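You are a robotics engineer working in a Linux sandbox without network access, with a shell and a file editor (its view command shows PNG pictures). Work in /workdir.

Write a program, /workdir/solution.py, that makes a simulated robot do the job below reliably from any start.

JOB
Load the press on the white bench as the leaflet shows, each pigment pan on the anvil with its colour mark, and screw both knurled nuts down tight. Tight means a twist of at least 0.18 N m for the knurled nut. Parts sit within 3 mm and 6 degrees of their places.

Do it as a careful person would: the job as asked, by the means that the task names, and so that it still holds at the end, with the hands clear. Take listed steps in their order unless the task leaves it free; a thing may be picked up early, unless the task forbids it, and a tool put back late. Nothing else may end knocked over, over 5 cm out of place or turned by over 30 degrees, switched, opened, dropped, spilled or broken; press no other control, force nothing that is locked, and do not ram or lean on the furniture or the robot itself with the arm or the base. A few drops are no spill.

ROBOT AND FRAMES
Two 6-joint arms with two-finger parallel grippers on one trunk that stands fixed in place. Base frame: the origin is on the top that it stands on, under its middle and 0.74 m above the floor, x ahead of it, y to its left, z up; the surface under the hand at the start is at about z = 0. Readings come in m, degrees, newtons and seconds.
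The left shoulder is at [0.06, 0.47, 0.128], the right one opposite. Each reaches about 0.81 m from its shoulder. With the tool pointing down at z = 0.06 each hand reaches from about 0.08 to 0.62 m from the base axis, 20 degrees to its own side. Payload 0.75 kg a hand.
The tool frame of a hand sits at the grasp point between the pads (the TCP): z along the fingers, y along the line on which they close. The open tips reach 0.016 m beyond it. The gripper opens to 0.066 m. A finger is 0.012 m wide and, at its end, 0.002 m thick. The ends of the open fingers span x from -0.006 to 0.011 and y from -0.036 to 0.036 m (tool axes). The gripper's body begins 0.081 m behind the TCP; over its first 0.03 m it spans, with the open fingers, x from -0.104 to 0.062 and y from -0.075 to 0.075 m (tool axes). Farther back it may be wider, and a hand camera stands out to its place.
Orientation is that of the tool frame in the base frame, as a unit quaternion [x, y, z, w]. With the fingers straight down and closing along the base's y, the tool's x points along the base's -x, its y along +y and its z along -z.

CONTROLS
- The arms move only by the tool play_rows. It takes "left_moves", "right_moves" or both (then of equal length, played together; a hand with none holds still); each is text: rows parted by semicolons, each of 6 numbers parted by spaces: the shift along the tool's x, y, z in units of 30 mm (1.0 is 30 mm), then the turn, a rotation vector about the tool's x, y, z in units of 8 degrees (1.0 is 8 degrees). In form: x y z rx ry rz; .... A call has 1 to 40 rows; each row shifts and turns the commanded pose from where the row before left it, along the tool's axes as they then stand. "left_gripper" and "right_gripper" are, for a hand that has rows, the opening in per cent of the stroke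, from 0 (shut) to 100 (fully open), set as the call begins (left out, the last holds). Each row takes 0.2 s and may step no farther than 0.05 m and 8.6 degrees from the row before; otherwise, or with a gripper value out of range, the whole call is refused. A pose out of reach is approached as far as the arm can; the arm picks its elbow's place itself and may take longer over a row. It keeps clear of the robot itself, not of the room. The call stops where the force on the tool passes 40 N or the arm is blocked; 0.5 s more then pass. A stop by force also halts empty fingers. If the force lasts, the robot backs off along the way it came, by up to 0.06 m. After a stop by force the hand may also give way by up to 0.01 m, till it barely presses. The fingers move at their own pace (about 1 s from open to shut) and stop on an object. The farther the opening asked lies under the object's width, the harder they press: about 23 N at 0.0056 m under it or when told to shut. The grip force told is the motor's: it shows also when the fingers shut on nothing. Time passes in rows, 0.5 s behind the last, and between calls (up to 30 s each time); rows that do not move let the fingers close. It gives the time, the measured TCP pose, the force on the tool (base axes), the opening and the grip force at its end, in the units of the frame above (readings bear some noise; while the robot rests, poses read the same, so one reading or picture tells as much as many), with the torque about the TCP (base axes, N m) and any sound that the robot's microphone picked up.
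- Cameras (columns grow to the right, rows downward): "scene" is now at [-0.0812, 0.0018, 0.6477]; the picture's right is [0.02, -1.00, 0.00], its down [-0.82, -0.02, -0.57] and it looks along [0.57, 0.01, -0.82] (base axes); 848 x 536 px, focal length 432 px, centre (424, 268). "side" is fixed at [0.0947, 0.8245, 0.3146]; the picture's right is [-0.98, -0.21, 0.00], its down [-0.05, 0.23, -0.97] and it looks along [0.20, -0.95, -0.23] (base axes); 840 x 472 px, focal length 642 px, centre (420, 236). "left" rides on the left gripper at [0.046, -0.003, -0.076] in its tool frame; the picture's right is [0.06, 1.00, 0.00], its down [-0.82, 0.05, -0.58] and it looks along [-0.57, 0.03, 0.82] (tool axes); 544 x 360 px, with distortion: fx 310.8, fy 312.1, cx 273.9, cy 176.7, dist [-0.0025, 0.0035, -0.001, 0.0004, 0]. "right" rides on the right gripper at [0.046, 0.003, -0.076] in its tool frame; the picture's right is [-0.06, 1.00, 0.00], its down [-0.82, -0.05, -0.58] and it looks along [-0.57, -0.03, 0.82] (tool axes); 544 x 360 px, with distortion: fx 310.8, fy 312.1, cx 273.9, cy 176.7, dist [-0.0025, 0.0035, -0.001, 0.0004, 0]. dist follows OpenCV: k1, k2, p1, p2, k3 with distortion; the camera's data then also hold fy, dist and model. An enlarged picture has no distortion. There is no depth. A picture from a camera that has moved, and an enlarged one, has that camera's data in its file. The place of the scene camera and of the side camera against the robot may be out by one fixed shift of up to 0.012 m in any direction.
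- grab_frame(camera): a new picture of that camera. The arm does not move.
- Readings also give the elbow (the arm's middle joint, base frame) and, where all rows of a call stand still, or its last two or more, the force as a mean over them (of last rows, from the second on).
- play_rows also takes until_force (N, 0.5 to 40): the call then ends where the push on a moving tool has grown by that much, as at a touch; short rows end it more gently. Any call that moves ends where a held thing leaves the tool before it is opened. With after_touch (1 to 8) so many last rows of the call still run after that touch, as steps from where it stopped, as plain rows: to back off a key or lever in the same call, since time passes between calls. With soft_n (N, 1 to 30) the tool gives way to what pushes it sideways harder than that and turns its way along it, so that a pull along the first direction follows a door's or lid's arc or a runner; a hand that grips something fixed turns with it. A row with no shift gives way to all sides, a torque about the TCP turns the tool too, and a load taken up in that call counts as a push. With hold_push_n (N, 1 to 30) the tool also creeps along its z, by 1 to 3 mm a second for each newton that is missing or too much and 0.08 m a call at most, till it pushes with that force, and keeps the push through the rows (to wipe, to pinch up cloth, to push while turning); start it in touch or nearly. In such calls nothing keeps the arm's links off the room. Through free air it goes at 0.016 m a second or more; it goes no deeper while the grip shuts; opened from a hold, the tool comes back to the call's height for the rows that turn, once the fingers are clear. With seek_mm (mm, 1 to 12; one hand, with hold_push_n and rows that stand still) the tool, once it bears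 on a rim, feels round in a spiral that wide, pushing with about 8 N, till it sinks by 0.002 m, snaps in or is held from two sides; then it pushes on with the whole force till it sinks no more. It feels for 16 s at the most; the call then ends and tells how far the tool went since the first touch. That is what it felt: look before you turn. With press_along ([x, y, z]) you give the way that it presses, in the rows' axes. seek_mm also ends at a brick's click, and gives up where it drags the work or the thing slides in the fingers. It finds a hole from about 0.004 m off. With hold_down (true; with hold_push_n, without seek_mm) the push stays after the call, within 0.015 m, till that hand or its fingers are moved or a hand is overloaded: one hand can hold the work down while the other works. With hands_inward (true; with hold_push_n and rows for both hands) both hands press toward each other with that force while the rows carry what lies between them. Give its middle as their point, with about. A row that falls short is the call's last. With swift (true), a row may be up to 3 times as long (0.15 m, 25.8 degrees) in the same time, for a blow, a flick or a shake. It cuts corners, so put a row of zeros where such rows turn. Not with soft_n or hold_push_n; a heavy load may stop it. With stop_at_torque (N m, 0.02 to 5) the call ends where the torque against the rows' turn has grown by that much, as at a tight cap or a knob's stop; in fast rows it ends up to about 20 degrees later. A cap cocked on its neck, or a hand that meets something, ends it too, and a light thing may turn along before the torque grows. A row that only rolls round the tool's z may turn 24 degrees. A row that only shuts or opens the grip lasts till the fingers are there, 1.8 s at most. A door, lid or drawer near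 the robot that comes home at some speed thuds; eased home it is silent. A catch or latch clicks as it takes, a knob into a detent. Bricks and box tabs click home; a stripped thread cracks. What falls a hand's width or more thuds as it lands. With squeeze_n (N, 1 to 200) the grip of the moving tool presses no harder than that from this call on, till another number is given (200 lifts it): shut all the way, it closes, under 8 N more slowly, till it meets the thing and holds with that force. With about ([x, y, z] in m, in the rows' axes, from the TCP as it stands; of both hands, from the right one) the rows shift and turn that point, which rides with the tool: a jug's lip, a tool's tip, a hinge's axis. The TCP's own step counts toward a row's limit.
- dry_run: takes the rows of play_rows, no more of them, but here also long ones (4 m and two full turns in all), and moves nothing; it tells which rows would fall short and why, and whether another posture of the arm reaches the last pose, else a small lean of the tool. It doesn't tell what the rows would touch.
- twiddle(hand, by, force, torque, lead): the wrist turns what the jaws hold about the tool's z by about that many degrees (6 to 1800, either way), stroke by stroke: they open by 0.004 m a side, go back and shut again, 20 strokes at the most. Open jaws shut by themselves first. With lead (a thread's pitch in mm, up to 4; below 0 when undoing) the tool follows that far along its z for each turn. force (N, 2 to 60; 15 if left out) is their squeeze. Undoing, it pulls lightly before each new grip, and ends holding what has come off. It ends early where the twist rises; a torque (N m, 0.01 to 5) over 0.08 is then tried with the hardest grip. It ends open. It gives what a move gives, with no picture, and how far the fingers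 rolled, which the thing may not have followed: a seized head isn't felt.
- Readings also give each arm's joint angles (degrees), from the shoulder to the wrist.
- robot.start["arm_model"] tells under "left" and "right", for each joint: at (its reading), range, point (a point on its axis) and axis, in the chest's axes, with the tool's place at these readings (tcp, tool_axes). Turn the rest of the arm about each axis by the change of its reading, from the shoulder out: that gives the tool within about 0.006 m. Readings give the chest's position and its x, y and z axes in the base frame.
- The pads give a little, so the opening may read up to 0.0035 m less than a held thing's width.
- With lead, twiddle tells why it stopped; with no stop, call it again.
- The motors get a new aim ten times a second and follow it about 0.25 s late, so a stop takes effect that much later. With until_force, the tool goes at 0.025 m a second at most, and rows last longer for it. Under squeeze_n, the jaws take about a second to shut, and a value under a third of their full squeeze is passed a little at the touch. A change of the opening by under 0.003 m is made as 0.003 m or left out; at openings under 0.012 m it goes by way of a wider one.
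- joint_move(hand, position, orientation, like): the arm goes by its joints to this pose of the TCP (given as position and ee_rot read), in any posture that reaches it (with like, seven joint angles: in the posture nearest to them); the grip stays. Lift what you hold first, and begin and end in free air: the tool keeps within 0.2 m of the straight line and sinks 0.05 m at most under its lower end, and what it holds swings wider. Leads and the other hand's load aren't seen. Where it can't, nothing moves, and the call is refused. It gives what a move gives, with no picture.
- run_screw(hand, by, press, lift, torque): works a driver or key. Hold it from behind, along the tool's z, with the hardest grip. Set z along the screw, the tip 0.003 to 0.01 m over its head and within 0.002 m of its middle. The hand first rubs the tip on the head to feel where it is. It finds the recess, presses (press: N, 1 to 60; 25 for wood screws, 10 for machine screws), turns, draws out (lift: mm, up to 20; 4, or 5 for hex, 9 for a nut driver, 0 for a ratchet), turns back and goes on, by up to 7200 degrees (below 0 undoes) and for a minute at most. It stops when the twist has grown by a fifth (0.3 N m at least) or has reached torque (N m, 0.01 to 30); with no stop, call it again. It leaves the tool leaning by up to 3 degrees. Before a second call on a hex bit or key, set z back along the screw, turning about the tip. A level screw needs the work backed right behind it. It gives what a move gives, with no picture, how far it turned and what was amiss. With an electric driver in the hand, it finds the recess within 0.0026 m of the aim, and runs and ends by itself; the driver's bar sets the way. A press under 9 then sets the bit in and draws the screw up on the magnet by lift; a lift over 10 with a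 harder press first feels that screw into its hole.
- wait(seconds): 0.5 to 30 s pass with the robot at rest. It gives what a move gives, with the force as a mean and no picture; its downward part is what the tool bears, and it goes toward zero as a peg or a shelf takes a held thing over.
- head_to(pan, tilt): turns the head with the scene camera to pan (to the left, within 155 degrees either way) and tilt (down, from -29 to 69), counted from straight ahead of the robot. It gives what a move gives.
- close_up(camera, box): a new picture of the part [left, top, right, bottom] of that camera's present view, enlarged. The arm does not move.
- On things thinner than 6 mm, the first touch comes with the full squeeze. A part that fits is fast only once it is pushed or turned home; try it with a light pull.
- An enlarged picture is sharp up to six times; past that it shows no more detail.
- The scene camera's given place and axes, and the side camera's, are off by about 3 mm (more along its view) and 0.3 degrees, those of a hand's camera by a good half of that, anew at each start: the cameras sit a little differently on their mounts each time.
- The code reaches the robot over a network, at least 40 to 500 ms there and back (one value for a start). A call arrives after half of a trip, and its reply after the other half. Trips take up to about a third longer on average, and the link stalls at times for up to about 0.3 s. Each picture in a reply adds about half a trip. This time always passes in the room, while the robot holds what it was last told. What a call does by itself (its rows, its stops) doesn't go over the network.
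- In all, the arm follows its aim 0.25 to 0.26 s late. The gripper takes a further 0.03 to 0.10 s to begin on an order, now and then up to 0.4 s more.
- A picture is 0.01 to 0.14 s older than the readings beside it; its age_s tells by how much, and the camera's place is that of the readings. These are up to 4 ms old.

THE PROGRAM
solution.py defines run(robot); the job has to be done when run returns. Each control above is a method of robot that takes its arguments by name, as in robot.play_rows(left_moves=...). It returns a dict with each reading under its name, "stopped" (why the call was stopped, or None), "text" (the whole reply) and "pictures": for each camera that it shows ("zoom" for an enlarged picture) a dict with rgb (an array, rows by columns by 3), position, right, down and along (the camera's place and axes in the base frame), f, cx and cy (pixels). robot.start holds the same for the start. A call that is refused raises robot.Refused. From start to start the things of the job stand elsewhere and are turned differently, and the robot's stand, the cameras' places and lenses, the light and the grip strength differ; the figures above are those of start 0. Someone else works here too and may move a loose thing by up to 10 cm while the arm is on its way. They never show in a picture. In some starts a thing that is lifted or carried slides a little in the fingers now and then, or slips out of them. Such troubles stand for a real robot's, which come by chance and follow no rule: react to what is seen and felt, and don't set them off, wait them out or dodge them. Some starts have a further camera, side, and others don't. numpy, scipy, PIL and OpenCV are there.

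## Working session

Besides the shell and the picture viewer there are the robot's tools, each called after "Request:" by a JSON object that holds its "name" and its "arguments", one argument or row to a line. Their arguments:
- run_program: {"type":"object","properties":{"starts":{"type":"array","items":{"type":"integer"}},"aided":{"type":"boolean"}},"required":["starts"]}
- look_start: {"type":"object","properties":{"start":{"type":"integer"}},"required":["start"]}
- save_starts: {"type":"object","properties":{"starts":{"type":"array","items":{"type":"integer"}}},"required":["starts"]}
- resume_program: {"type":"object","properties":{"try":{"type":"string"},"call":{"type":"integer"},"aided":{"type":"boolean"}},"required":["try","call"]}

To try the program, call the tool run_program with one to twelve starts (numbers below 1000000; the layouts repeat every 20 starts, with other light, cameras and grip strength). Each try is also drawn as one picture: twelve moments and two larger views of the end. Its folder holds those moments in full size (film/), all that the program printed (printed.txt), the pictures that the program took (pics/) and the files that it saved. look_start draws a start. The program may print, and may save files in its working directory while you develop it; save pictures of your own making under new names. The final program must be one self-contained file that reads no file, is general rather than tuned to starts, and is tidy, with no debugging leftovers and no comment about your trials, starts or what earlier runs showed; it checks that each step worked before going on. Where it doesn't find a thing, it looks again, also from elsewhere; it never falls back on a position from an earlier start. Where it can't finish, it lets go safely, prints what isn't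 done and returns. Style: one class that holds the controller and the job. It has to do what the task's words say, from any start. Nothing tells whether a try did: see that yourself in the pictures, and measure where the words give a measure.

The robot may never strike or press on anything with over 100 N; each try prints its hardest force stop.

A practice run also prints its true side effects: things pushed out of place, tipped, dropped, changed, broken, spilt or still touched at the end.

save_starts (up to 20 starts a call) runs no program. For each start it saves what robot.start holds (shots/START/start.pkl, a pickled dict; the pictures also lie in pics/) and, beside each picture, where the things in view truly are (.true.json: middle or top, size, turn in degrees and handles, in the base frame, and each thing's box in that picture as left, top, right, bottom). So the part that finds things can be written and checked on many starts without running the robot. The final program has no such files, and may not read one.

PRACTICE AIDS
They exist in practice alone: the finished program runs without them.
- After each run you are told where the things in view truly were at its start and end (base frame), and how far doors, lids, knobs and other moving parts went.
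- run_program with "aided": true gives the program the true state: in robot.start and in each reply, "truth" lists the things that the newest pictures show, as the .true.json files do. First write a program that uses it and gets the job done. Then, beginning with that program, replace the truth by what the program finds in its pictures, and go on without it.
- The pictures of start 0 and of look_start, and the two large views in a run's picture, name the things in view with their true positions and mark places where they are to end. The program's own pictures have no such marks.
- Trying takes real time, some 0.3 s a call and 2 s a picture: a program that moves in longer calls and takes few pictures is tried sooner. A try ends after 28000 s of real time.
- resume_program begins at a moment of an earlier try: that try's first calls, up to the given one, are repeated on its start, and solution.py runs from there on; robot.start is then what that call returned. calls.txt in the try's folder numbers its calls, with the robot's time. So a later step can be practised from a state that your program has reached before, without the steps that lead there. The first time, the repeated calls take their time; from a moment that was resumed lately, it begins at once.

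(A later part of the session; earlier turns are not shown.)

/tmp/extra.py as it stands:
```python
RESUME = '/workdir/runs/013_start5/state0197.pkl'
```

Request:
{"name": "run_program", "arguments": {
  "starts": [6]
}}

```text
start 6: the program ran to its end; ended at 110 s after 44 calls; force stops 0; side effects: none; picture: runs/015_start6/film.png
truly, at the start (base frame, m): three pan press middle [0.24, -0.006, 0.046], turned -162.0 degrees; pan of loose green pigment middle [0.263, 0.164, 0.015], turned -82.0 degrees; die collar middle [0.323, 0.318, 0.015], turned -82.0 degrees; pressing tile middle [0.402, 0.329, 0.014], turned -82.0 degrees; brass plunger middle [0.265, -0.248, 0.021], turned -94.0 degrees; pan of loose purple pigment middle [0.243, 0.307, 0.015], turned -82.0 degrees; die collar middle [0.333, 0.246, 0.015], turned -82.0 degrees; pressing tile middle [0.412, 0.258, 0.014], turned -82.0 degrees; brass plunger middle [0.261, -0.308, 0.021], turned -94.0 degrees; pan of loose orange pigment middle [0.253, 0.235, 0.015], turned -82.0 degrees; die collar middle [0.343, 0.175, 0.015], turned -82.0 degrees; pressing tile middle [0.422, 0.186, 0.014], turned -82.0 degrees; brass plunger middle [0.257, -0.367, 0.021], turned -94.0 degrees; guide plate middle [0.378, -0.315, 0.022], turned -94.0 degrees; pressure bar middle [0.445, -0.319, 0.018], turned -94.0 degrees; knurled nut middle [0.316, -0.271, 0.012], turned -94.0 degrees
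truly, at the end (base frame, m): three pan press middle [0.24, -0.006, 0.046], turned -162.0 degrees; pan of loose green pigment middle [0.263, 0.164, 0.015], turned -82.0 degrees; die collar middle [0.323, 0.318, 0.015], turned -82.0 degrees; pressing tile middle [0.402, 0.329, 0.014], turned -82.0 degrees; brass plunger middle [0.265, -0.248, 0.021], turned -94.0 degrees; pan of loose purple pigment middle [0.243, 0.307, 0.015], turned -82.0 degrees; die collar middle [0.333, 0.246, 0.015], turned -82.0 degrees; pressing tile middle [0.412, 0.258, 0.014], turned -82.0 degrees; brass plunger middle [0.261, -0.308, 0.021], turned -94.0 degrees; pan of loose orange pigment middle [0.253, 0.235, 0.015], turned -82.0 degrees; die collar middle [0.343, 0.175, 0.015], turned -82.0 degrees; pressing tile middle [0.422, 0.186, 0.014], turned -82.0 degrees; brass plunger middle [0.257, -0.367, 0.021], turned -94.0 degrees; guide plate middle [0.378, -0.315, 0.022], turned -94.0 degrees; pressure bar middle [0.445, -0.319, 0.018], turned -94.0 degrees; knurled nut middle [0.316, -0.271, 0.012], turned -94.0 degrees
```

```bash
cd /workdir/runs; grep -E 'left|right' 015_start6/log.txt | grep -v travel | sed 's/  */ /g'
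```

```text
4/11 left 280 1 [-0.19, -0.35, -0.09, -0.1, 0.18] [-0.8 0.2 -2.2 0.5 0.3 -0.3] [ 2.9 -0.8 4.2] -108
5/14 left 280 -1 [-0.14, 0.44, 0.64, -0.35, 0.36] [ 1.9 -0.7 5.3 -0.1 -0.8 0.2] [ 1. -0.9 -6.4] -108
6/16 left 280 1 [-0.2, -0.39, -0.08, -0.08, 0.18] [-0.7 0.1 -2.3 0.5 0.3 -0.2] [ 3.1 -3.6 3.9] -108
7/19 left 280 -1 [-0.26, 0.47, 0.6, -0.28, 0.5] [ 1.9 -0.8 5.3 -0.1 -0.9 0.2] [ 0.5 -0.9 -7.3] -108
9/23 left 400 1 [-0.2, -0.2, -0.41, 0.5, 0.33] [-0.3 -0.1 -3.5 0.3 -0.1 -0.2] [-0.4 0. 4.3] -82
10/26 left 400 -1 [0.04, 0.78, 0.3, -0.21, 0.29] [ 1.2 0.7 7. -0.3 -0.9 0.3] [ 7.9 -6.1 -0.2] -82
11/28 left 400 1 [-0.24, -0.43, -0.23, 0.08, 0.29] [-1. -0.1 -4.2 0.6 0.3 -0.2] [ 2.4 -1.5 5. ] -82
12/31 left 400 -1 [0.12, 0.96, 0.61, -0.08, 0.26] [ 3. -0.1 9.8 -0.7 -1.3 0.2] [ 1.3 -0.5 -6.2] -82
14/34 left 480 1 [-0.22, -0.31, -0.45, 0.29, 0.33] [-1. -0.1 -5. 0.5 0.2 -0.2] [ 1.1 -1.4 4.6] -59
15/37 left 480 -1 [0.14, 1.47, 0.22, 0.02, 0.33] [ 2. 1.4 13.5 -0.8 -1.6 0.2] [ 1.4 -0.5 -7. ] -59
16/39 left 480 1 [-0.19, -0.47, -0.11, -0.12, 0.25] [-1. -0.1 -4.5 0.6 0.4 -0.2] [ 1.6 -1.4 5.2] -59
17/42 left 480 -1 [0.09, 1.41, 0.36, -0.17, 0.29] [ 1.6 1. 13.7 -0.7 -1.5 0.3] [ 1.8 -1.3 -6.1] -59
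19/46 left 525 1 [-0.21, -0.33, -0.22, -0.03, 0.29] [-1.2 -0.3 -4.2 0.6 0.3 -0.3] [ 1.1 -0.3 4.1] -40
20/48 left 525 -1 [0.12, 1.69, -0.01, 0.17, 0.26] [ 1.5 1.4 15.5 -0.9 -1.6 0.2] [ 6.7 -5.7 -2.9] -40
21/51 left 525 1 [-0.13, 0.01, -0.88, 0.43, 0.22] [-1.4 0.5 -4.5 0.4 0.2 -0.2] [ 2.5 -1.1 4.9] -40
22/53 left 525 -1 [0.16, 1.71, 0.21, 0.08, 0.19] [ 1.9 1.2 16.8 -1. -1.7 0.2] [ 1.3 -1.6 -5.4] -40
25/63 right 280 1 [-0.12, -0.75, -0.14, 0.02, -0.43] [ 0.9 -2. -4.4 -0.9 0.4 -0.4] [-0.4 1.2 4.2] -108
26/65 right 280 -1 [0.2, 0.17, 0.72, -0.35, -0.54] [ 2.5 0.7 4.4 -0.1 -0.8 0.1] [ 1.2 0.9 -5.3] -108
27/68 right 280 1 [-0.14, -0.77, 0.0, -0.21, -0.4] [ 0.8 -2. -3.8 -0.9 0.5 -0.4] [0.1 0.4 3.6] -108
28/70 right 280 -1 [0.02, 0.19, 0.7, -0.38, -0.29] [ 2.3 0.6 4.4 0.1 -0.6 0.1] [ 1.1 0.2 -6.5] -108
30/74 right 400 1 [-0.15, -0.69, -0.03, -0.12, -0.32] [ 1. -2. -5. -0.8 0.5 -0.3] [0.8 1. 4.4] -82
31/77 right 400 -1 [0.33, 0.89, 0.63, -0.21, -0.43] [ 1.2 1.9 9.4 0.4 -1.3 0.2] [ 0.7 1. -7.8] -82
32/79 right 400 1 [-0.04, -0.75, 0.11, -0.42, -0.25] [ 0.1 -1.4 -4.7 -0.8 0.7 -0.2] [1.5 1.3 4.9] -82
33/82 right 400 -1 [0.42, 0.88, 0.68, -0.25, -0.43] [ 0.9 2.5 9.6 0.4 -1.3 0.4] [ 2.1 0.2 -6.7] -82
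35/86 right 480 1 [0.03, -0.41, -0.12, 0.02, -0.44] [ 0.5 -1.2 -4.1 -0.7 0.1 -0.3] [-3.5 -2.3 0.9] -59
36/88 right 480 -1 [0.18, 1.08, 0.71, -0.45, -0.33] [ 0.7 1. 12.8 0.5 -1.3 0.2] [ 1.6 0.7 -6. ] -59
37/91 right 480 1 [-0.16, -0.46, -0.39, 0.27, -0.29] [ 1. -2.2 -5.9 -0.6 0.3 -0.3] [0.7 0.8 3.4] -59
38/93 right 480 -1 [0.21, 1.37, 0.39, -0.17, -0.29] [ 0.2 1.1 13.6 0.7 -1.5 0.3] [ 0.1 1.7 -7.7] -59
40/97 right 525 1 [0.08, -0.52, -0.21, 0.0, -0.36] [-0.1 -0.8 -5.9 -0.7 0.4 -0.2] [1.5 2. 4.3] -40
41/100 right 525 -1 [0.35, 1.6, 0.15, -0.08, -0.43] [-1. 1.4 15.5 0.6 -1.6 0.2] [ 2. 1.4 -5.9] -40
42/102 right 525 1 [0.07, -0.35, -0.22, -0.05, -0.4] [-0.2 -1.1 -4.4 -0.7 0.3 -0.2] [3. 1.6 5.2] -40
43/104 right 525 -1 [0.27, 1.53, 0.38, -0.1, -0.36] [-0.1 1.4 16.1 0.8 -1.7 0.3] [ 2.8 1.7 -7. ] -40
```

```bash
cd /workdir; ls dev; wc -l dev/p*.py; cat dev/build.sh; cat dev/res.sh
```

```text
an1.py
an2.py
an3.py
an4.py
an5.py
base.py
build.sh
cal.py
debug.py
dv.py
e1.py
e2.py
e3.py
e4.py
e5.py
e6.py
ed.py
g1.py
g2.py
g3.py
kin.py
mont.py
offline.py
p1_geom.py
p2_shapes.py
p3_vision.py
p4_hand.py
p5_class.py
p9_run.py
plot.py
res.sh
rp.py
sm.py
truth.py
vis0.py
   83 dev/p1_geom.py
  184 dev/p2_shapes.py
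  232 dev/p3_vision.py
   95 dev/p4_hand.py
  688 dev/p5_class.py
    4 dev/p9_run.py
   16 dev/plot.py
 1302 total
#!/bin/sh
# build.sh final | debug [extra.py]
cd /workdir/dev
if [ "$1" = final ]; then cat p[0-9]_*.py > ../solution.py; else cat p[0-9]_*.py debug.py $2 > ../solution.py; fi
python3 -m py_compile ../solution.py && rm -rf ../__pycache__
#!/bin/sh
# res.sh RUN CALL [extra.py]
cd /workdir/dev; echo "RESUME = '/workdir/runs/$1/state$(printf %04d $2).pkl'" > /tmp/extra.py; [ -n "$3" ] && cat $3 >> /tmp/extra.py; ./build.sh debug /tmp/extra.py
```

```bash
cd /workdir; cat dev/p1_geom.py dev/p2_shapes.py dev/p4_hand.py
```

```text
"""Loads the three-pan press. Lengths are in millimetres and poses are 4x4 matrices."""
from functools import cache
from itertools import permutations
from math import cos, sin
from types import SimpleNamespace as Record

import cv2
import numpy as np
from scipy.spatial.transform import Rotation

inv = np.linalg.inv
norm = np.linalg.norm


# ---------------------------------------------------------------- poses

def rigid(rotation=None, position=(0, 0, 0)):
    pose = np.eye(4)
    if rotation is not None:
        pose[:3, :3] = rotation
    pose[:3, 3] = position
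    return pose


def turned(rotvec):
    return cv2.Rodrigues(np.array(rotvec, float))[0]


def rotvec_of(matrix):
    return Rotation.from_matrix(matrix[:3, :3]).as_rotvec()


def standing(x=0.0, y=0.0, z=0.0, yaw=0.0):
    """Pose of something upright; yaw in radians."""
    return rigid(turned([0, 0, yaw]), (x, y, z))


def nudge(step):
    """Pose of a shift and a rotation vector."""
    return rigid(turned(step[3:]), step[:3])


def step_of(pose):
    return np.r_[pose[:3, 3], rotvec_of(pose)]


def moved(pose, twist):
    """The pose shifted and turned about its own origin, both in the axes in which it is given."""
    return rigid(turned(twist[3:]) @ pose[:3, :3], pose[:3, 3] + twist[:3])


def twist_between(start, end):
    return np.r_[end[:3, 3] - start[:3, 3], rotvec_of(end[:3, :3] @ start[:3, :3].T)]


def shifted(pose, shift):
    return rigid(pose[:3, :3], pose[:3, 3] + shift)


def raised(pose, height):
    return shifted(pose, (0, 0, height))


def apply(pose, points):
    return np.asarray(points, float) @ pose[:3, :3].T + pose[:3, 3]


def yaw_of(pose):
    return np.arctan2(pose[1, 0], pose[0, 0])


def tilt_of(pose):
    return np.degrees(np.arccos(np.clip(pose[2, 2], -1, 1)))


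def wrapped(angle, period=2 * np.pi):
    return (angle + period / 2) % period - period / 2


def spread(shift, depth, tilt, yaw):
    """Covariance of a pose from its standard deviations; the angles are given in degrees."""
    return np.diag(np.r_[shift, shift, depth, np.radians([tilt, tilt, yaw])] ** 2)


# ---------------------------------------------------------------- shapes
# A shape has edges to be matched in pictures and solids that hide things or can be hit.
# An edge sample is a row: point, tangent, outward direction, kind of contrast, weight.

ANY, BRIGHT, DARK, TINT, OUTLINE = range(5)
COLOURS = ("orange", "purple", "green")
ANVILS, POSTS = (-48.0, 0.0, 48.0), (-86.0, 86.0)
BASE_TOP, ANVIL_TOP, SHOULDER_TOP, POST_TOP, MARK_Y = 14.0, 22.0, 48.0, 92.0, -28.0


def samples(points, tangents, outward, kind, weight):
    count = len(points)
    parts = [np.broadcast_to(np.array(a, float), (count, 3)) for a in (points, tangents, outward)]
    return np.hstack(parts + [np.tile([kind, weight], (count, 1))])


def ring(x, z, radius, count, kind=ANY, weight=1.0):
    angle = (np.arange(count) + 0.5) * 2 * np.pi / count
    out = np.c_[np.cos(angle), np.sin(angle), 0 * angle]
    return samples([x, 0, z] + radius * out, np.cross([0, 0, 1], out), out, kind, weight)


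def line(start, end, count, outward, kind=ANY, weight=1.0):
    start, end = np.array(start, float), np.array(end, float)
    along = (np.arange(count)[:, None] + 1) / (count + 1)
    return samples(start + along * (end - start), (end - start) / norm(end - start), outward, kind, weight)


def outline(x, y, z, half, counts, kind=ANY, weight=1.0):
    a, b = half
    return np.vstack([line((x - a, y + s * b, z), (x + a, y + s * b, z), counts[0], (0, s, 0), kind, weight)
                      for s in (-1, 1)]
                     + [line((x + s * a, y - b, z), (x + s * a, y + b, z), counts[1], (s, 0, 0), kind, weight)
                        for s in (-1, 1)])


def solid(x, low, high, size, holes=()):
    """An upright cylinder (size is a radius) or a box (size is two half widths), with bores."""
    return Record(x=x, low=low, high=high, size=size, holes=holes)


def shape(edges, walls, solids, height, radius, round_=True):
    return Record(edges=np.vstack(edges), walls=walls, solids=solids, height=height, radius=radius, round=round_)


def press_shape():
    edges = [outline(0, 0, BASE_TOP - 0.3, (104.8, 35.8), (36, 12), DARK),
             outline(0, 0, 2.3, (104.8, 35.8), (18, 6), DARK, 0.3)]
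    walls, solids = [], [solid(0, 2.3, BASE_TOP - 0.3, (104.8, 35.8))]
    for x in ANVILS:
        edges += [ring(x, ANVIL_TOP - 0.3, 12.9, 32, BRIGHT),
                  outline(x, MARK_Y, BASE_TOP, (14.05, 5.1), (8, 4), TINT)]
        solids.append(solid(x, BASE_TOP, ANVIL_TOP - 0.3, 12.9))
    for x in POSTS:
        edges += [ring(x, SHOULDER_TOP - 0.1, 7.95, 16, ANY, 0.6), ring(x, POST_TOP, 2.9, 10, ANY, 0.6)]
        walls += [(x, BASE_TOP + 4, SHOULDER_TOP, 8.0, 7, ANY), (x, SHOULDER_TOP, POST_TOP - 1.5, 3.93, 16, ANY)]
        solids += [solid(x, BASE_TOP, SHOULDER_TOP - 0.1, 8.0), solid(x, SHOULDER_TOP, POST_TOP - 0.8, 3.93)]
    return shape(edges, walls, solids, POST_TOP, 111.0, False)


def plate_shape():
    edges = [outline(0, 0, 6, (100, 18), (50, 8)), outline(0, 0, 0, (100, 18), (24, 4), ANY, 0.5)]
    edges += [ring(x, 6, 6.8, 24) for x in ANVILS]
    edges += [ring(x, 18, r, 16) for x in POSTS for r in (9.5, 4.6)]
    solids = [solid(0, 0, 6, (100, 18), [(x, 6.8) for x in ANVILS] + [(x, 4.6) for x in POSTS])]
    solids += [solid(x, 6, 18, 9.5, [(x, 4.6)]) for x in POSTS]
    return shape(edges, [(x, 6, 18, 9.5, 2, ANY) for x in POSTS], solids, 18.0, 102.0, False)


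def bar_shape():
    edges = [outline(0, 0, 9.9, (99.9, 11.9), (50, 10)), outline(0, 0, 0.2, (100, 12), (24, 4), ANY, 0.5)]
    edges += [ring(x, 9.9, 4.75, 24) for x in POSTS]
    return shape(edges, [], [solid(0, 0.2, 9.9, (100, 12), [(x, 4.75) for x in POSTS])], 10.0, 101.0, False)


SHAPES = {
    "press": press_shape(),
    "pan": shape([ring(0, 4, 12.2, 64, TINT), ring(0, 4, 13.0, 40, BRIGHT, 0.5)], [],
                 [solid(0, 0.5, 4, 13.0)], 4.0, 13.0),
    "collar": shape([ring(0, 21.4, 19, 56), ring(0, 22, 15.45, 36, ANY, 0.5), ring(0, 20.2, 13.6, 48),
                     ring(0, 0.5, 19, 32, ANY, 0.3), ring(0, 1.8, 13.6, 24, ANY, 0.3)],
                    [(0, 1, 21, 19, 2, ANY)], [solid(0, 1.8, 20.2, 19, [(0, 13.6)])], 22.0, 19.0),
    "tile": shape([ring(0, 6.1, 12.5, 64, OUTLINE), ring(0, 0.9, 12.5, 64), ring(0, 7, 11.6, 48, ANY, 0.4)], [],
                  [solid(0, 0.9, 6.1, 12.5)], 7.0, 12.5),
    "plunger": shape([ring(0, 7.7, 12.5, 48), ring(0, 0.5, 12.5, 36, ANY, 0.7), ring(0, 33, 4.0, 20),
                      ring(0, 30.4, 6.0, 20, ANY, 0.5)], [(0, 10, 30, 6.0, 10, ANY)],
                     [solid(0, 0.5, 7.7, 12.5), solid(0, 7.7, 30.4, 6.0)], 33.0, 12.5),
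    "plate": plate_shape(),
    "bar": bar_shape(),
    "nut": shape([ring(0, 15, 13.5, 56), ring(0, 15, 4.3, 32, DARK), ring(0, 5.5, 14.1, 48, ANY, 0.5)],
                 [(0, 6, 14, 14.1, 2, ANY)], [solid(0, 5.5, 14.2, 14.1, [(0, 4.3)]), solid(0, 0, 5.5, 7.6, [(0, 4.3)])],
                 15.0, 14.4),
}


def level_edges(body, eye):
    """The fixed edges of a shape; some count only where they are part of its outline."""
    facing = ((eye - body.edges[:, :3]) * body.edges[:, 6:9]).sum(1) > 0
    return body.edges[~facing | (body.edges[:, 9] != OUTLINE)]


def edges_seen_from(body, eye):
    """The fixed edges of a shape and the outlines of its round walls."""
    edges = [level_edges(body, eye)]
    for x, low, high, radius, count, kind in body.walls:
        towards = np.arctan2(eye[1], eye[0] - x)
        opening = np.arccos(min(1.0, radius / np.hypot(eye[0] - x, eye[1])))
        for angle in (towards - opening, towards + opening):
            out = np.array([np.cos(angle), np.sin(angle), 0])
            edges.append(line([x, 0, low] + radius * out, [x, 0, high] + radius * out, count, out, kind))
    return np.vstack(edges)


def hidden(points, eye, solids, slack):
    """Which points lie behind the solids, these being grown by slack."""
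    ray = eye - points
    ray[np.abs(ray) < 1e-9] = 1e-9

    def slab(axis, low, high):
        a, b = (low - points[:, axis]) / ray[:, axis], (high - points[:, axis]) / ray[:, axis]
        return np.minimum(a, b), np.maximum(a, b)

    def tube(x, radius):
        start = points[:, :2] - (x, 0)
        a, b = (ray[:, :2] ** 2).sum(1), (start * ray[:, :2]).sum(1)
        square = b * b - a * ((start ** 2).sum(1) - radius ** 2)
        root = np.sqrt(np.maximum(square, 0))
        return np.where(square > 0, (-b - root) / a, 9), np.where(square > 0, (root - b) / a, -9)

    result = np.zeros(len(points), bool)
    for part in solids:
        spans = [slab(2, part.low - slack, part.high + slack)]
        if np.isscalar(part.size):
            spans.append(tube(part.x, part.size + slack))
        else:
            a, b = np.add(part.size, slack)
            spans += [slab(0, part.x - a, part.x + a), slab(1, -b, b)]
        enter = np.maximum(np.max([s[0] for s in spans], 0), 0)
        leave = np.minimum(np.min([s[1] for s in spans], 0), 1)
        behind = leave > enter
        for x, radius in part.holes:
            a, b = tube(x, radius - slack)
            behind &= (a > enter) | (b < leave)
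        result |= behind
    return result


def distance_to(points, solids):
    """Distance from points to the nearest of the solids; bores count as filled."""
    best = np.full(points.shape[:-1], np.inf)
    for part in solids:
        x, y = points[..., 0] - part.x, points[..., 1]
        gaps = [np.maximum(part.low - points[..., 2], points[..., 2] - part.high)]
        if np.isscalar(part.size):
            gaps.append(np.hypot(x, y) - part.size)
        else:
            gaps += [np.abs(x) - part.size[0], np.abs(y) - part.size[1]]
        gaps = np.array(gaps)
        best = np.minimum(best, norm(np.maximum(gaps, 0), axis=0) + np.minimum(gaps.max(0), 0))
    return best


# The finger on the side of +y in the tool frame, y counted from its pad.
TIP_NEAR, TIP_FAR, TIP_Z = 8.4, -1.6, 16.3
TIP_MIDDLE = (TIP_NEAR + TIP_FAR) / 2
FINGER_EDGES = (((TIP_NEAR, 0.1, TIP_Z - 0.1), (TIP_FAR, 0.1, TIP_Z + 0.1), 10, (0, -1, 0)),
                ((TIP_FAR, 0.1, TIP_Z + 0.1), (-9.1, 0.1, -30.1), 24, (0, -1, 0)),
                ((TIP_NEAR, 1.5, TIP_Z - 0.1), (14.8, 15.2, -15.1), 24, (1, 1, 1)))
FINGER_HULLS = (((TIP_NEAR, 0, TIP_Z), (TIP_NEAR, 1.5, TIP_Z), (TIP_FAR, 0, TIP_Z), (19.5, 25, -38), (19.5, 0, -38),
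                 (-13, 0, -55), (-13, 45, -55), (19.5, 45, -55)),
                ((20, 0, -36), (20, 30, -36), (28, 0, -47), (28, 34, -47), (28, 0, -58), (28, 34, -58),
                 (0, 0, -58), (0, 34, -58)))


def on_finger(points, side, opening):
    return (np.array(points, float) + (0, opening / 2, 0)) * (1, side, 1)


def fingers_shape(opening):
    edges = [line(on_finger(a, side, opening), on_finger(b, side, opening), count, np.multiply(out, (1, side, 1)), DARK)
             for side in (-1, 1) for a, b, count, out in FINGER_EDGES]
    return shape(edges, [], [], TIP_Z, 40, False)



# ---------------------------------------------------------------- the arm and the hand

FULL_OPENING = 66.0
EASY_BEND, LEAST_BEND = 36.0, 25.0


def arm_links(model, chest):
    shoulder, elbow, wrist = np.array(model["point"])[[1, 3, 5]] * 1000
    return Record(shoulder=shoulder + chest, upper=norm(elbow - shoulder), fore=norm(wrist - elbow),
                  hand=norm(np.array(model["tcp"]) * 1000 - wrist))


def wrist_from_shoulder(links, tool):
    return tool[:3, 3] - links.hand * tool[:3, 2] - links.shoulder


def posture(links, tool):
    """Bend of the elbow, pitch and roll of the wrist in degrees; the bend is 0 beyond reach."""
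    ray = wrist_from_shoulder(links, tool)
    bend = np.arccos(np.clip((ray @ ray - links.upper ** 2 - links.fore ** 2) / (2 * links.upper * links.fore), -1, 1))
    dip = np.arctan2(links.upper * sin(bend), links.fore + links.upper * cos(bend))
    forearm = turned(np.array([-ray[1], ray[0], 0]) / norm(ray[:2]) * dip) @ ray / norm(ray)
    x, y, z = forearm @ tool[:3, :3]
    return np.degrees([bend, np.arctan2(np.hypot(x, y), z), np.arctan2(-y, -x)])


def within_reach(links, tool, bend):
    """The pose, drawn towards the shoulder as far as is needed to keep the elbow bent."""
    ray = wrist_from_shoulder(links, tool)
    longest = links.upper ** 2 + links.fore ** 2 + 2 * links.upper * links.fore * cos(np.radians(bend))
    excess = max(0.0, 1 - np.sqrt(max(longest - ray[2] ** 2, 1.0)) / norm(ray[:2]))
    return shifted(tool, -excess * ray * (1, 1, 0))


def lead(links, tool, rising):
    """The twist by which the command has to lead the hand against the joints' friction, going up or down."""
    ray = (tool[:3, 3] - links.shoulder) * (1, 1, 0)
    out, up = ray / norm(ray), np.array([0, 0, 1])
    far, high, tilt = (2.2, 0.023, 0.9) if rising else (-3.3, -0.009, -0.5)
    return np.r_[far * out + high * norm(ray) * up, np.radians(tilt) * np.cross(out, up)]


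def bearing(links, position):
    return np.arctan2(position[1] - links.shoulder[1], position[0] - links.shoulder[0])


def swivel(links, tool):
    """How far the hand is turned about the vertical from the arm's own direction."""
    return wrapped(np.arctan2(-tool[0, 1], tool[1, 1]) - bearing(links, tool[:3, 3]))


def swung(links, start, end, stride):
    """Poses from start to end that keep a held thing upright and do not wind the wrist up."""
    swivels = np.array([swivel(links, start), swivel(links, end)])
    headings = swivels + [bearing(links, start[:3, 3]), bearing(links, end[:3, 3])]
    first, last = (standing(yaw=-yaw) @ rigid(pose[:3, :3]) for yaw, pose in zip(headings, (start, end)))
    lean = rotvec_of(inv(first) @ last)
    count = int(max(norm(end[:3, 3] - start[:3, 3]) / stride,
                    (abs(headings[1] - headings[0]) + norm(lean)) / np.radians(7))) + 1
    poses = []
    for share in np.arange(1, count + 1) / count:
        position = start[:3, 3] + share * (end[:3, 3] - start[:3, 3])
        yaw = bearing(links, position) + np.interp(share, (0, 1), swivels)
        poses.append(standing(*position, yaw) @ first @ rigid(turned(share * lean)))
    return poses


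def straight(start, end, stride):
    twist = twist_between(start, end)
    count = int(max(norm(twist[:3]) / stride, norm(twist[3:]) / np.radians(7.5))) + 1
    return [moved(start, twist * k / count) for k in range(1, count + 1)]


def holding(height, lean, middle=TIP_MIDDLE):
    """Pose of the tool in the frame of a part whose axis meets the finger ends at that height."""
    turn = turned([0, -np.radians(lean), 0]) @ np.diag([-1.0, 1, -1])
    return rigid(turn, (0, 0, height)) @ rigid(None, (-middle - np.clip(lean / 12, -2, 2), 0, -TIP_Z))


@cache
def hand_points(opening):
    """Points on those sides of the fingers, rail, camera and bracket that can meet something."""
    points = []
    for z in np.arange(TIP_Z, -66, -4.0):
        half, thick = (np.interp(-z, (-TIP_Z, 20, 36, 47, 66), sizes)
                       for sizes in ((5, 12.5, 17, 25, 26), (1.5, 17.5, 25, 34, 38)))
        xs, ys = np.linspace(-half, half, int(half / 3) + 2), np.linspace(0, thick, int(thick / 6) + 2)
        rim = [(x, y) for x in xs for y in ys if abs(x) == half or y in (0, thick)]
        points += [on_finger((TIP_MIDDLE + x, y, z), side, opening) for x, y in rim for side in (-1, 1)]
    for low, high, half, z in ((-26, 30, 75, -68), (34, 62, 14, -64), (-108, -30, 24, -95)):
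        points += [(x, y, z) for x in np.linspace(low, high, (high - low) // 7 + 1)
                   for y in np.linspace(-half, half, half // 4 + 1)]
    return np.array(points)
```

```bash
cd /workdir; sed -n 1,360p dev/p5_class.py
```

```text
# ---------------------------------------------------------------- the job

def part(name, width, grip, foot, entry, release, seat, slack, shade, face):
    """Heights: of the finger ends on the part, then of its foot as supplied, on entering, when let go and seated."""
    return Record(name=name, width=width, grip=grip, foot=foot, entry=entry, release=release, seat=seat,
                  slack=slack, shade=shade, face=face)


def disc(z, radii):
    return np.vstack([ring(0, z, radius, 12)[:, :3] for radius in radii])


def strip(z):
    return np.array([(x, y, z) for x in (-66, -30, -20, 20, 30, 66) for y in (-7, 0, 7)])


PARTS = {
    "press": part("press", 72, 0, 0, 0, 0, 0, 0, "dark", strip(BASE_TOP) + (0, 25, 0)),
    "plate": part("guide plate", 36, 1.0, 13, 92, 48, 48, 0.5, "tinted", strip(6)),
    "bar": part("pressure bar", 24, 2.0, 13, 92, 66, 66, 0.5, "light", strip(10)),
    "collar": part("collar", 38, 13.0, 4, 26, 14, 14, 0.7, "light", disc(22, (17,))),
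    "pan": part("pan", 26, 1.0, 13, 22, 22, 22, 0.5, "tinted", disc(4, (3, 6, 9))),
    "plunger": part("plunger", 12, 13.0, 4, 36, 33, 33, 0.6, "brass", disc(8, (0, 5, 9))),
    "tile": part("tile", 25, 3.8, 10, 36, 33, 26, 0.7, "light", disc(7, (3, 6, 9))),
    "nut": part("knurled nut", 28.5, 5.0, 4, 92, 86, 76, 0.45, "dark", disc(15, (7, 9, 11))),
}
STEPS = ([(kind, x) for kind in ("pan", "collar", "tile", "plunger") for x in ANVILS]
         + [("plate", 0.0), ("bar", 0.0)] + [("nut", x) for x in POSTS])
SURVEY_STRIPS = ((60, 500), (-220, 240), (-520, -80))
TRUNK = shape([ring(0, 0, 1, 1)], [], [solid(0, 0, 60, 60), solid(0, 0, 700, 35)], 700, 60)
SPARE_OPENING = 11.0


class Setback(Exception):
    """A step did not work out."""


class Lost(Setback):
    """A thing is not where it was."""

    def __init__(self, thing):
        super().__init__(f"the {thing.part.name} is not in sight")
        self.thing = thing


class PressLoader:
    """Keeps one joint estimate of the hands, cameras and things, and works through the leaflet with it."""

    def __init__(self, robot):
        self.robot = robot
        self.frames, self.covariance = [], np.zeros((0, 0))
        self.things, self.press, self.marks, self.done = [], None, {}, []
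        self.arms = [self.new_arm(name) for name in ("left", "right")]
        picture = robot.start["pictures"]["scene"]
        stated = make_view(picture).pose
        self.head = self.new_frame(stated, None, spread(7, 7, 0.35, 0.35), reading=stated)
        self.bench = None

    def new_arm(self, name):
        start = self.robot.start
        reading = self.reading(start, name)
        arm = self.new_frame(reading, None, spread(5, 5, 2.5, 2.5), name=name, reading=reading, command=reading,
                             looked=reading, bias=np.zeros(6), opening=start[name + "_grip_width"] * 1000,
                             links=arm_links(start["arm_model"][name], np.array(start["chest position"]) * 1000),
                             held=None, parked=False, rising=False)
        mount = inv(reading) @ make_view(start["pictures"][name]).pose
        arm.camera = self.new_frame(mount, arm, spread(2, 2, 0.3, 0.3))
        return arm

    # ------------------------------------------------------------ the estimate

    def new_frame(self, pose, parent, covariance, **more):
        frame = Record(pose=pose, parent=parent, cells=slice(len(self.covariance), len(self.covariance) + 6), **more)
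        self.frames.append(frame)
        self.covariance = np.pad(self.covariance, (0, 6))
        self.loosen(frame, covariance)
        return frame

    def loosen(self, frame, covariance):
        self.covariance[frame.cells, frame.cells] += covariance

    def attach(self, frame, parent, pose, covariance):
        """Makes a frame ride on a parent from now on; the covariance is given in the frame's own axes."""
        frame.parent, frame.pose = parent, pose
        self.covariance[frame.cells], self.covariance[:, frame.cells] = 0, 0
        axes = np.kron(np.eye(2), pose[:3, :3])
        self.loosen(frame, axes @ covariance @ axes.T)

    def where(self, frame):
        return np.eye(4) if frame is None else self.where(frame.parent) @ frame.pose

    def relation(self, camera, frame):
        """The frame as the camera should see it, with that pose's derivative and covariance."""
        pose = self.where(frame)
        slope = np.zeros((6, len(self.covariance)))
        for link, sign in ((frame, 1), (camera, -1)):
            while link is not None:
                axes = pose[:3, :3].T @ self.where(link.parent)[:3, :3]
                lever = (inv(pose) @ self.where(link))[:3, 3]
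                slope[:, link.cells] += sign * np.block([[axes, np.cross(lever, axes.T).T], [0 * axes, axes]])
                link = link.parent
        return inv(self.where(camera)) @ pose, slope, slope @ self.covariance @ slope.T

    def covers(self, camera, thing):
        """The other things that may hide some of this one, as the camera sees them."""
        back = inv(self.where(camera))
        centre = (back @ self.where(thing))[:3, 3]
        found = []
        for other in self.things:
            pose = back @ self.where(other)
            apart = norm(np.cross(pose[:3, 3], centre)) / norm(centre)
            if other is not thing and apart < other.body.radius + other.body.height + thing.body.radius + 20:
                found.append((other.body, pose))
        return found

    def observe(self, camera, view, frame, body, covers=(), least=0.4):
        """Matches a shape in a picture; a good match corrects the whole estimate."""
        guess, slope, covariance = self.relation(camera, frame)
        covariance += doubt(view, body, guess)
        found = fit(view, body, guess, covariance, covers)
        if found.score < least or found.seen < 20 or found.surprise > 50:
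            return False
        gain = self.covariance @ slope.T @ inv(covariance)
        change = gain @ step_of(inv(guess) @ found.pose)
        self.covariance -= gain @ (covariance - inv(inv(covariance) + found.information)) @ gain.T
        self.covariance = (self.covariance + self.covariance.T) / 2
        for each in self.frames:
            each.pose = moved(each.pose, change[each.cells])
        return True

    def sees(self, camera, view, thing):
        seen = self.observe(camera, view, thing, thing.body, self.covers(camera, thing))
        thing.confirmed |= seen
        return seen

    @staticmethod
    def follow(frame, reading):
        """Carries a frame along with its reading, whose error is taken to stay as it was."""
        frame.pose = rigid(frame.pose[:3, :3] @ frame.reading[:3, :3].T @ reading[:3, :3],
                           frame.pose[:3, 3] + reading[:3, 3] - frame.reading[:3, 3])
        frame.reading = reading

    # ------------------------------------------------------------ moving

    @staticmethod
    def reading(reply, name):
        return rigid(Rotation.from_quat(reply[name + "_ee_rot"]).as_matrix(), np.array(reply[name + "_position"]) * 1000)

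    def note(self, reply):
        for arm in self.arms:
            self.follow(arm, self.reading(reply, arm.name))
            arm.opening = reply[arm.name + "_grip_width"] * 1000
        return reply

    @staticmethod
    def as_read(arm, pose):
        """What the arm would read with its hand truly at that pose."""
        return rigid(arm.reading[:3, :3] @ arm.pose[:3, :3].T @ pose[:3, :3],
                     pose[:3, 3] + arm.reading[:3, 3] - arm.pose[:3, 3])

    def play(self, arm, commands, opening=None, **options):
        """Plays commanded poses as rows; tells whether all of them ran."""
        poses = [arm.command]
        for command in commands:
            poses += straight(poses[-1], command, 45)
        rows = [step_of(inv(a) @ b) / np.repeat([30, np.radians(8)], 3) for a, b in zip(poses, poses[1:])]
        if opening is not None:
            options[arm.name + "_gripper"] = float(np.clip(100 * opening / FULL_OPENING, 0, 100))
        arm.parked = False
        for first in range(0, len(rows), 40):
            options[arm.name + "_moves"] = ";".join(" ".join(f"{v:.5f}" for v in row) for row in rows[first:first + 40])
            reply = self.note(self.robot.play_rows(**options))
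            if reply["stopped"] or any("out of reach" in key for key in reply):
                arm.command = arm.reading
                return False
        arm.command = poses[-1]
        return True

    def move(self, arm, poses, opening=None, **options):
        """Takes the hand through true poses; tells whether it got through."""
        commands, last = [], arm.pose
        for pose in poses:
            climb = pose[2, 3] - last[2, 3]
            if abs(climb) > 0.9 and (climb > 0) != arm.rising:
                arm.rising = climb > 0
                commands.append(self.command_for(arm, last))
            commands.append(self.command_for(arm, pose))
            last = pose
        return self.play(arm, commands + commands[-1:], opening, **options)

    def command_for(self, arm, pose):
        read = within_reach(arm.links, self.as_read(arm, pose), LEAST_BEND)
        return moved(read, arm.bias + lead(arm.links, read, arm.rising))

    def set_grip(self, arm, opening):
        self.play(arm, [arm.command] * 3, opening)

    def comfortable(self, arm, pose):
        read = self.as_read(arm, pose)
        return shifted(pose, (within_reach(arm.links, read, EASY_BEND - 3) - read)[:3, 3])

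    def route(self, arm, goal):
        """Up, across and down, high enough to clear the press where it lies near the way."""
        start, floor = arm.pose, 70.0
        hang = TIP_Z + (arm.held.part.grip + 3 if arm.held else 0)
        if self.press is None:
            floor = 150.0
        else:
            way = np.linspace(start[:3, 3], goal[:3, 3], 30) * (1, 1, 0)
            nearest = distance_to(apply(inv(self.press.pose), way), self.press.body.solids).min()
            if nearest < (125 if arm.held and not arm.held.body.round else 90):
                floor = POST_TOP + (40 if ("bar", 0.0) in self.done else 28)
        level = max(start[2, 3], goal[2, 3], floor + hang)
        first, last = raised(start, level - start[2, 3]), raised(goal, level - goal[2, 3])
        stride = 22 if arm.held else 35
        poses = (straight(start, first, 15) + [first] + swung(arm.links, first, last, stride) + [last]
                 + straight(last, goal, 15))
        return [self.comfortable(arm, pose) for pose in poses]

    def travel(self, arm, goal, opening=None):
        for _ in range(4):
            arm.bias = np.zeros(6)
            arrived = self.move(arm, self.route(arm, goal), opening)
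            self.check_hold(arm)
            if arrived:
                return
        raise Setback(f"the {arm.name} arm is stopped on its way")

    def park(self, arm):
        if not arm.parked:
            side = np.sign(arm.links.shoulder[1])
            self.travel(arm, standing(260, 390 * side, 225, -0.38 * side) @ holding(0, 0))
            arm.parked = True

    @staticmethod
    def miss(arm, goal):
        """What the finger ends lack to their goal, as a twist."""
        tip = rigid(None, (TIP_MIDDLE, 0, TIP_Z))
        return twist_between(arm.pose @ tip, goal @ tip)

    def correct(self, arm, goal, gains):
        arm.bias += gains * twist_between(arm.pose, goal)
        arm.bias = np.clip(arm.bias, *np.outer((-1, 1), (15, 15, 15, 0.08, 0.08, 0.08)))

    def settle(self, arm, goal, sideways, upward, yaw=2.0, tries=10):
        """Brings the hand to a pose, always from above, so that the joints' friction acts alike each time."""
        stuck = 0
        for attempt in range(tries):
            height = max(arm.pose[2, 3] - goal[2, 3], 12.0)
            heights = [height] * 2 + list(np.arange(12, height - 6, 12)[::-1]) + [8, 5, 2.5, 1, 0]
            self.move(arm, [raised(goal, h) for h in heights])
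            self.check_hold(arm)
            miss = self.miss(arm, goal)
            worst = max(norm(miss[:2]) / sideways, abs(miss[2]) / upward,
                        np.degrees(norm(miss[3:5])) / 1.2, np.degrees(abs(miss[5])) / yaw)
            if worst < 1 + 0.15 * max(0, attempt - 4):
                return
            stuck = stuck + 1 if miss[2] < -max(upward, 1.5) else 0
            if stuck > 2:
                raise Setback(f"the {arm.name} hand is held up")
            self.correct(arm, goal, 0.9 if attempt < 2 else 0.6)
        if worst > 2.5:
            raise Setback(f"the {arm.name} hand does not come to its place")

    def lower(self, arm, goal, stride=3.0):
        """Goes down to a pose in short steps until it is there or held up; gives the height that is left."""
        level = height = -self.miss(arm, goal)[2]
        while height > 0.4 and height - level < (2.5 if height < 1.5 else 6):
            self.correct(arm, raised(goal, height), 0.4 * np.array([1, 1, 0, 1, 1, 1]))
            step = min(stride, max(height, 1.0))
            level -= step
            if not self.move(arm, [raised(goal, level + step / 2), raised(goal, level)]):
                return -self.miss(arm, goal)[2]
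            height = -self.miss(arm, goal)[2]
        return height

    def rise(self, arm, height, opening=None):
        top = raised(arm.pose, height)
        self.move(arm, [self.comfortable(arm, pose) for pose in straight(arm.pose, top, 8)], opening)

    # ------------------------------------------------------------ looking

    def enlarged(self, name, wide, camera, points):
        """A close-up of the part of the present view that holds these points."""
        pixels = project(wide, apply(inv(self.where(camera)), points))
        low, high = np.clip(pixels.min(0), 0, wide.size - 40), np.clip(pixels.max(0), 40, wide.size)
        box = [int(v) for v in np.r_[low, np.maximum(high, low + 40)]]
        return make_view(self.robot.close_up(camera=name, box=box)["pictures"]["zoom"])

    def photograph(self, arm, points=None):
        """A picture from the hand; the arm's error may have changed since the last by how far it has gone."""
        if points is None:
            view = arm.wide = make_view(self.robot.grab_frame(camera=arm.name)["pictures"][arm.name])
        else:
            view = self.enlarged(arm.name, arm.wide, arm.camera, points)
        gone = twist_between(arm.looked, arm.reading)
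        way, turn = norm(gone[:3]), np.degrees(norm(gone[3:]))
        shift, tilt = min(0.12 + 0.015 * way + 0.03 * turn, 5), min(0.04 + 0.004 * way + 0.012 * turn, 1.5)
        self.loosen(arm, spread(shift, shift, tilt, tilt))
        arm.looked = arm.reading
        return view

    def hand_view(self, arm, points=None):
        view = self.photograph(arm, points)
        mask_fingers(view, inv(arm.camera.pose), arm.opening)
        return view

    def find_fingers(self, arm):
        """Finds how the camera sits on the hand, from the fingers against different backgrounds."""
        start, matches = arm.pose, 0
        for turn in (0, 40, -40, 80, -80):
            if turn:
                self.travel(arm, standing(*start[:3, 3], np.radians(turn)) @ rigid(start[:3, :3]))
            matches += self.observe(arm.camera, self.photograph(arm), arm, fingers_shape(arm.opening), least=0.5)
            if matches == 2:
                return
        if not matches:
            raise Setback(f"the {arm.name} camera does not show its fingers")

    def close_view(self, arm, thing):
        """An enlarged picture of a round thing, or else a whole one."""
        if not thing.body.round:
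            return self.hand_view(arm)
        reach = thing.body.radius + 7
        box = [(x, y, z) for x in (-reach, reach) for y in (-reach, reach) for z in (0, thing.body.height)]
        return self.hand_view(arm, apply(self.where(thing), box))

    def look(self, arm, thing):
        """Measures a thing and the things around it from the hand's camera."""
        view = self.hand_view(arm)
        if not self.sees(arm.camera, view, thing):
            self.loosen(thing, spread(6, 2, 0, 3))
            if not self.sees(arm.camera, view, thing) and not self.sees(arm.camera, self.close_view(arm, thing), thing):
                raise Lost(thing)
        self.look_around(arm, view, thing)
        return view

    def look_around(self, arm, view, thing):
        eye = self.where(arm.camera)[:3, 3]
        for other in sorted(self.things, key=lambda t: norm(self.where(t)[:3, 3] - eye))[:8]:
            if other is not thing and other is not arm.held and (other.slot is None or not other.confirmed):
                self.sees(arm.camera, view, other)

    def look_closely(self, arm, thing):
        if not self.sees(arm.camera, self.close_view(arm, thing), thing):
            self.look(arm, thing)

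    def measure_held(self, arm):
        """Measures how the thing sits in the fingers, in which it may have slid."""
        view = self.close_view(arm, arm.held)
        for shift, turn in ((0.5, 1.0), (3, 8)):
            self.loosen(arm.held, np.diag(np.r_[shift, 0.05, shift, np.radians([0.2, turn, 0.1])] ** 2))
            if self.sees(arm.camera, view, arm.held):
                return
        raise Setback(f"the {arm.held.part.name} cannot be made out in the fingers")

    def check_hold(self, arm):
        thing = arm.held
```

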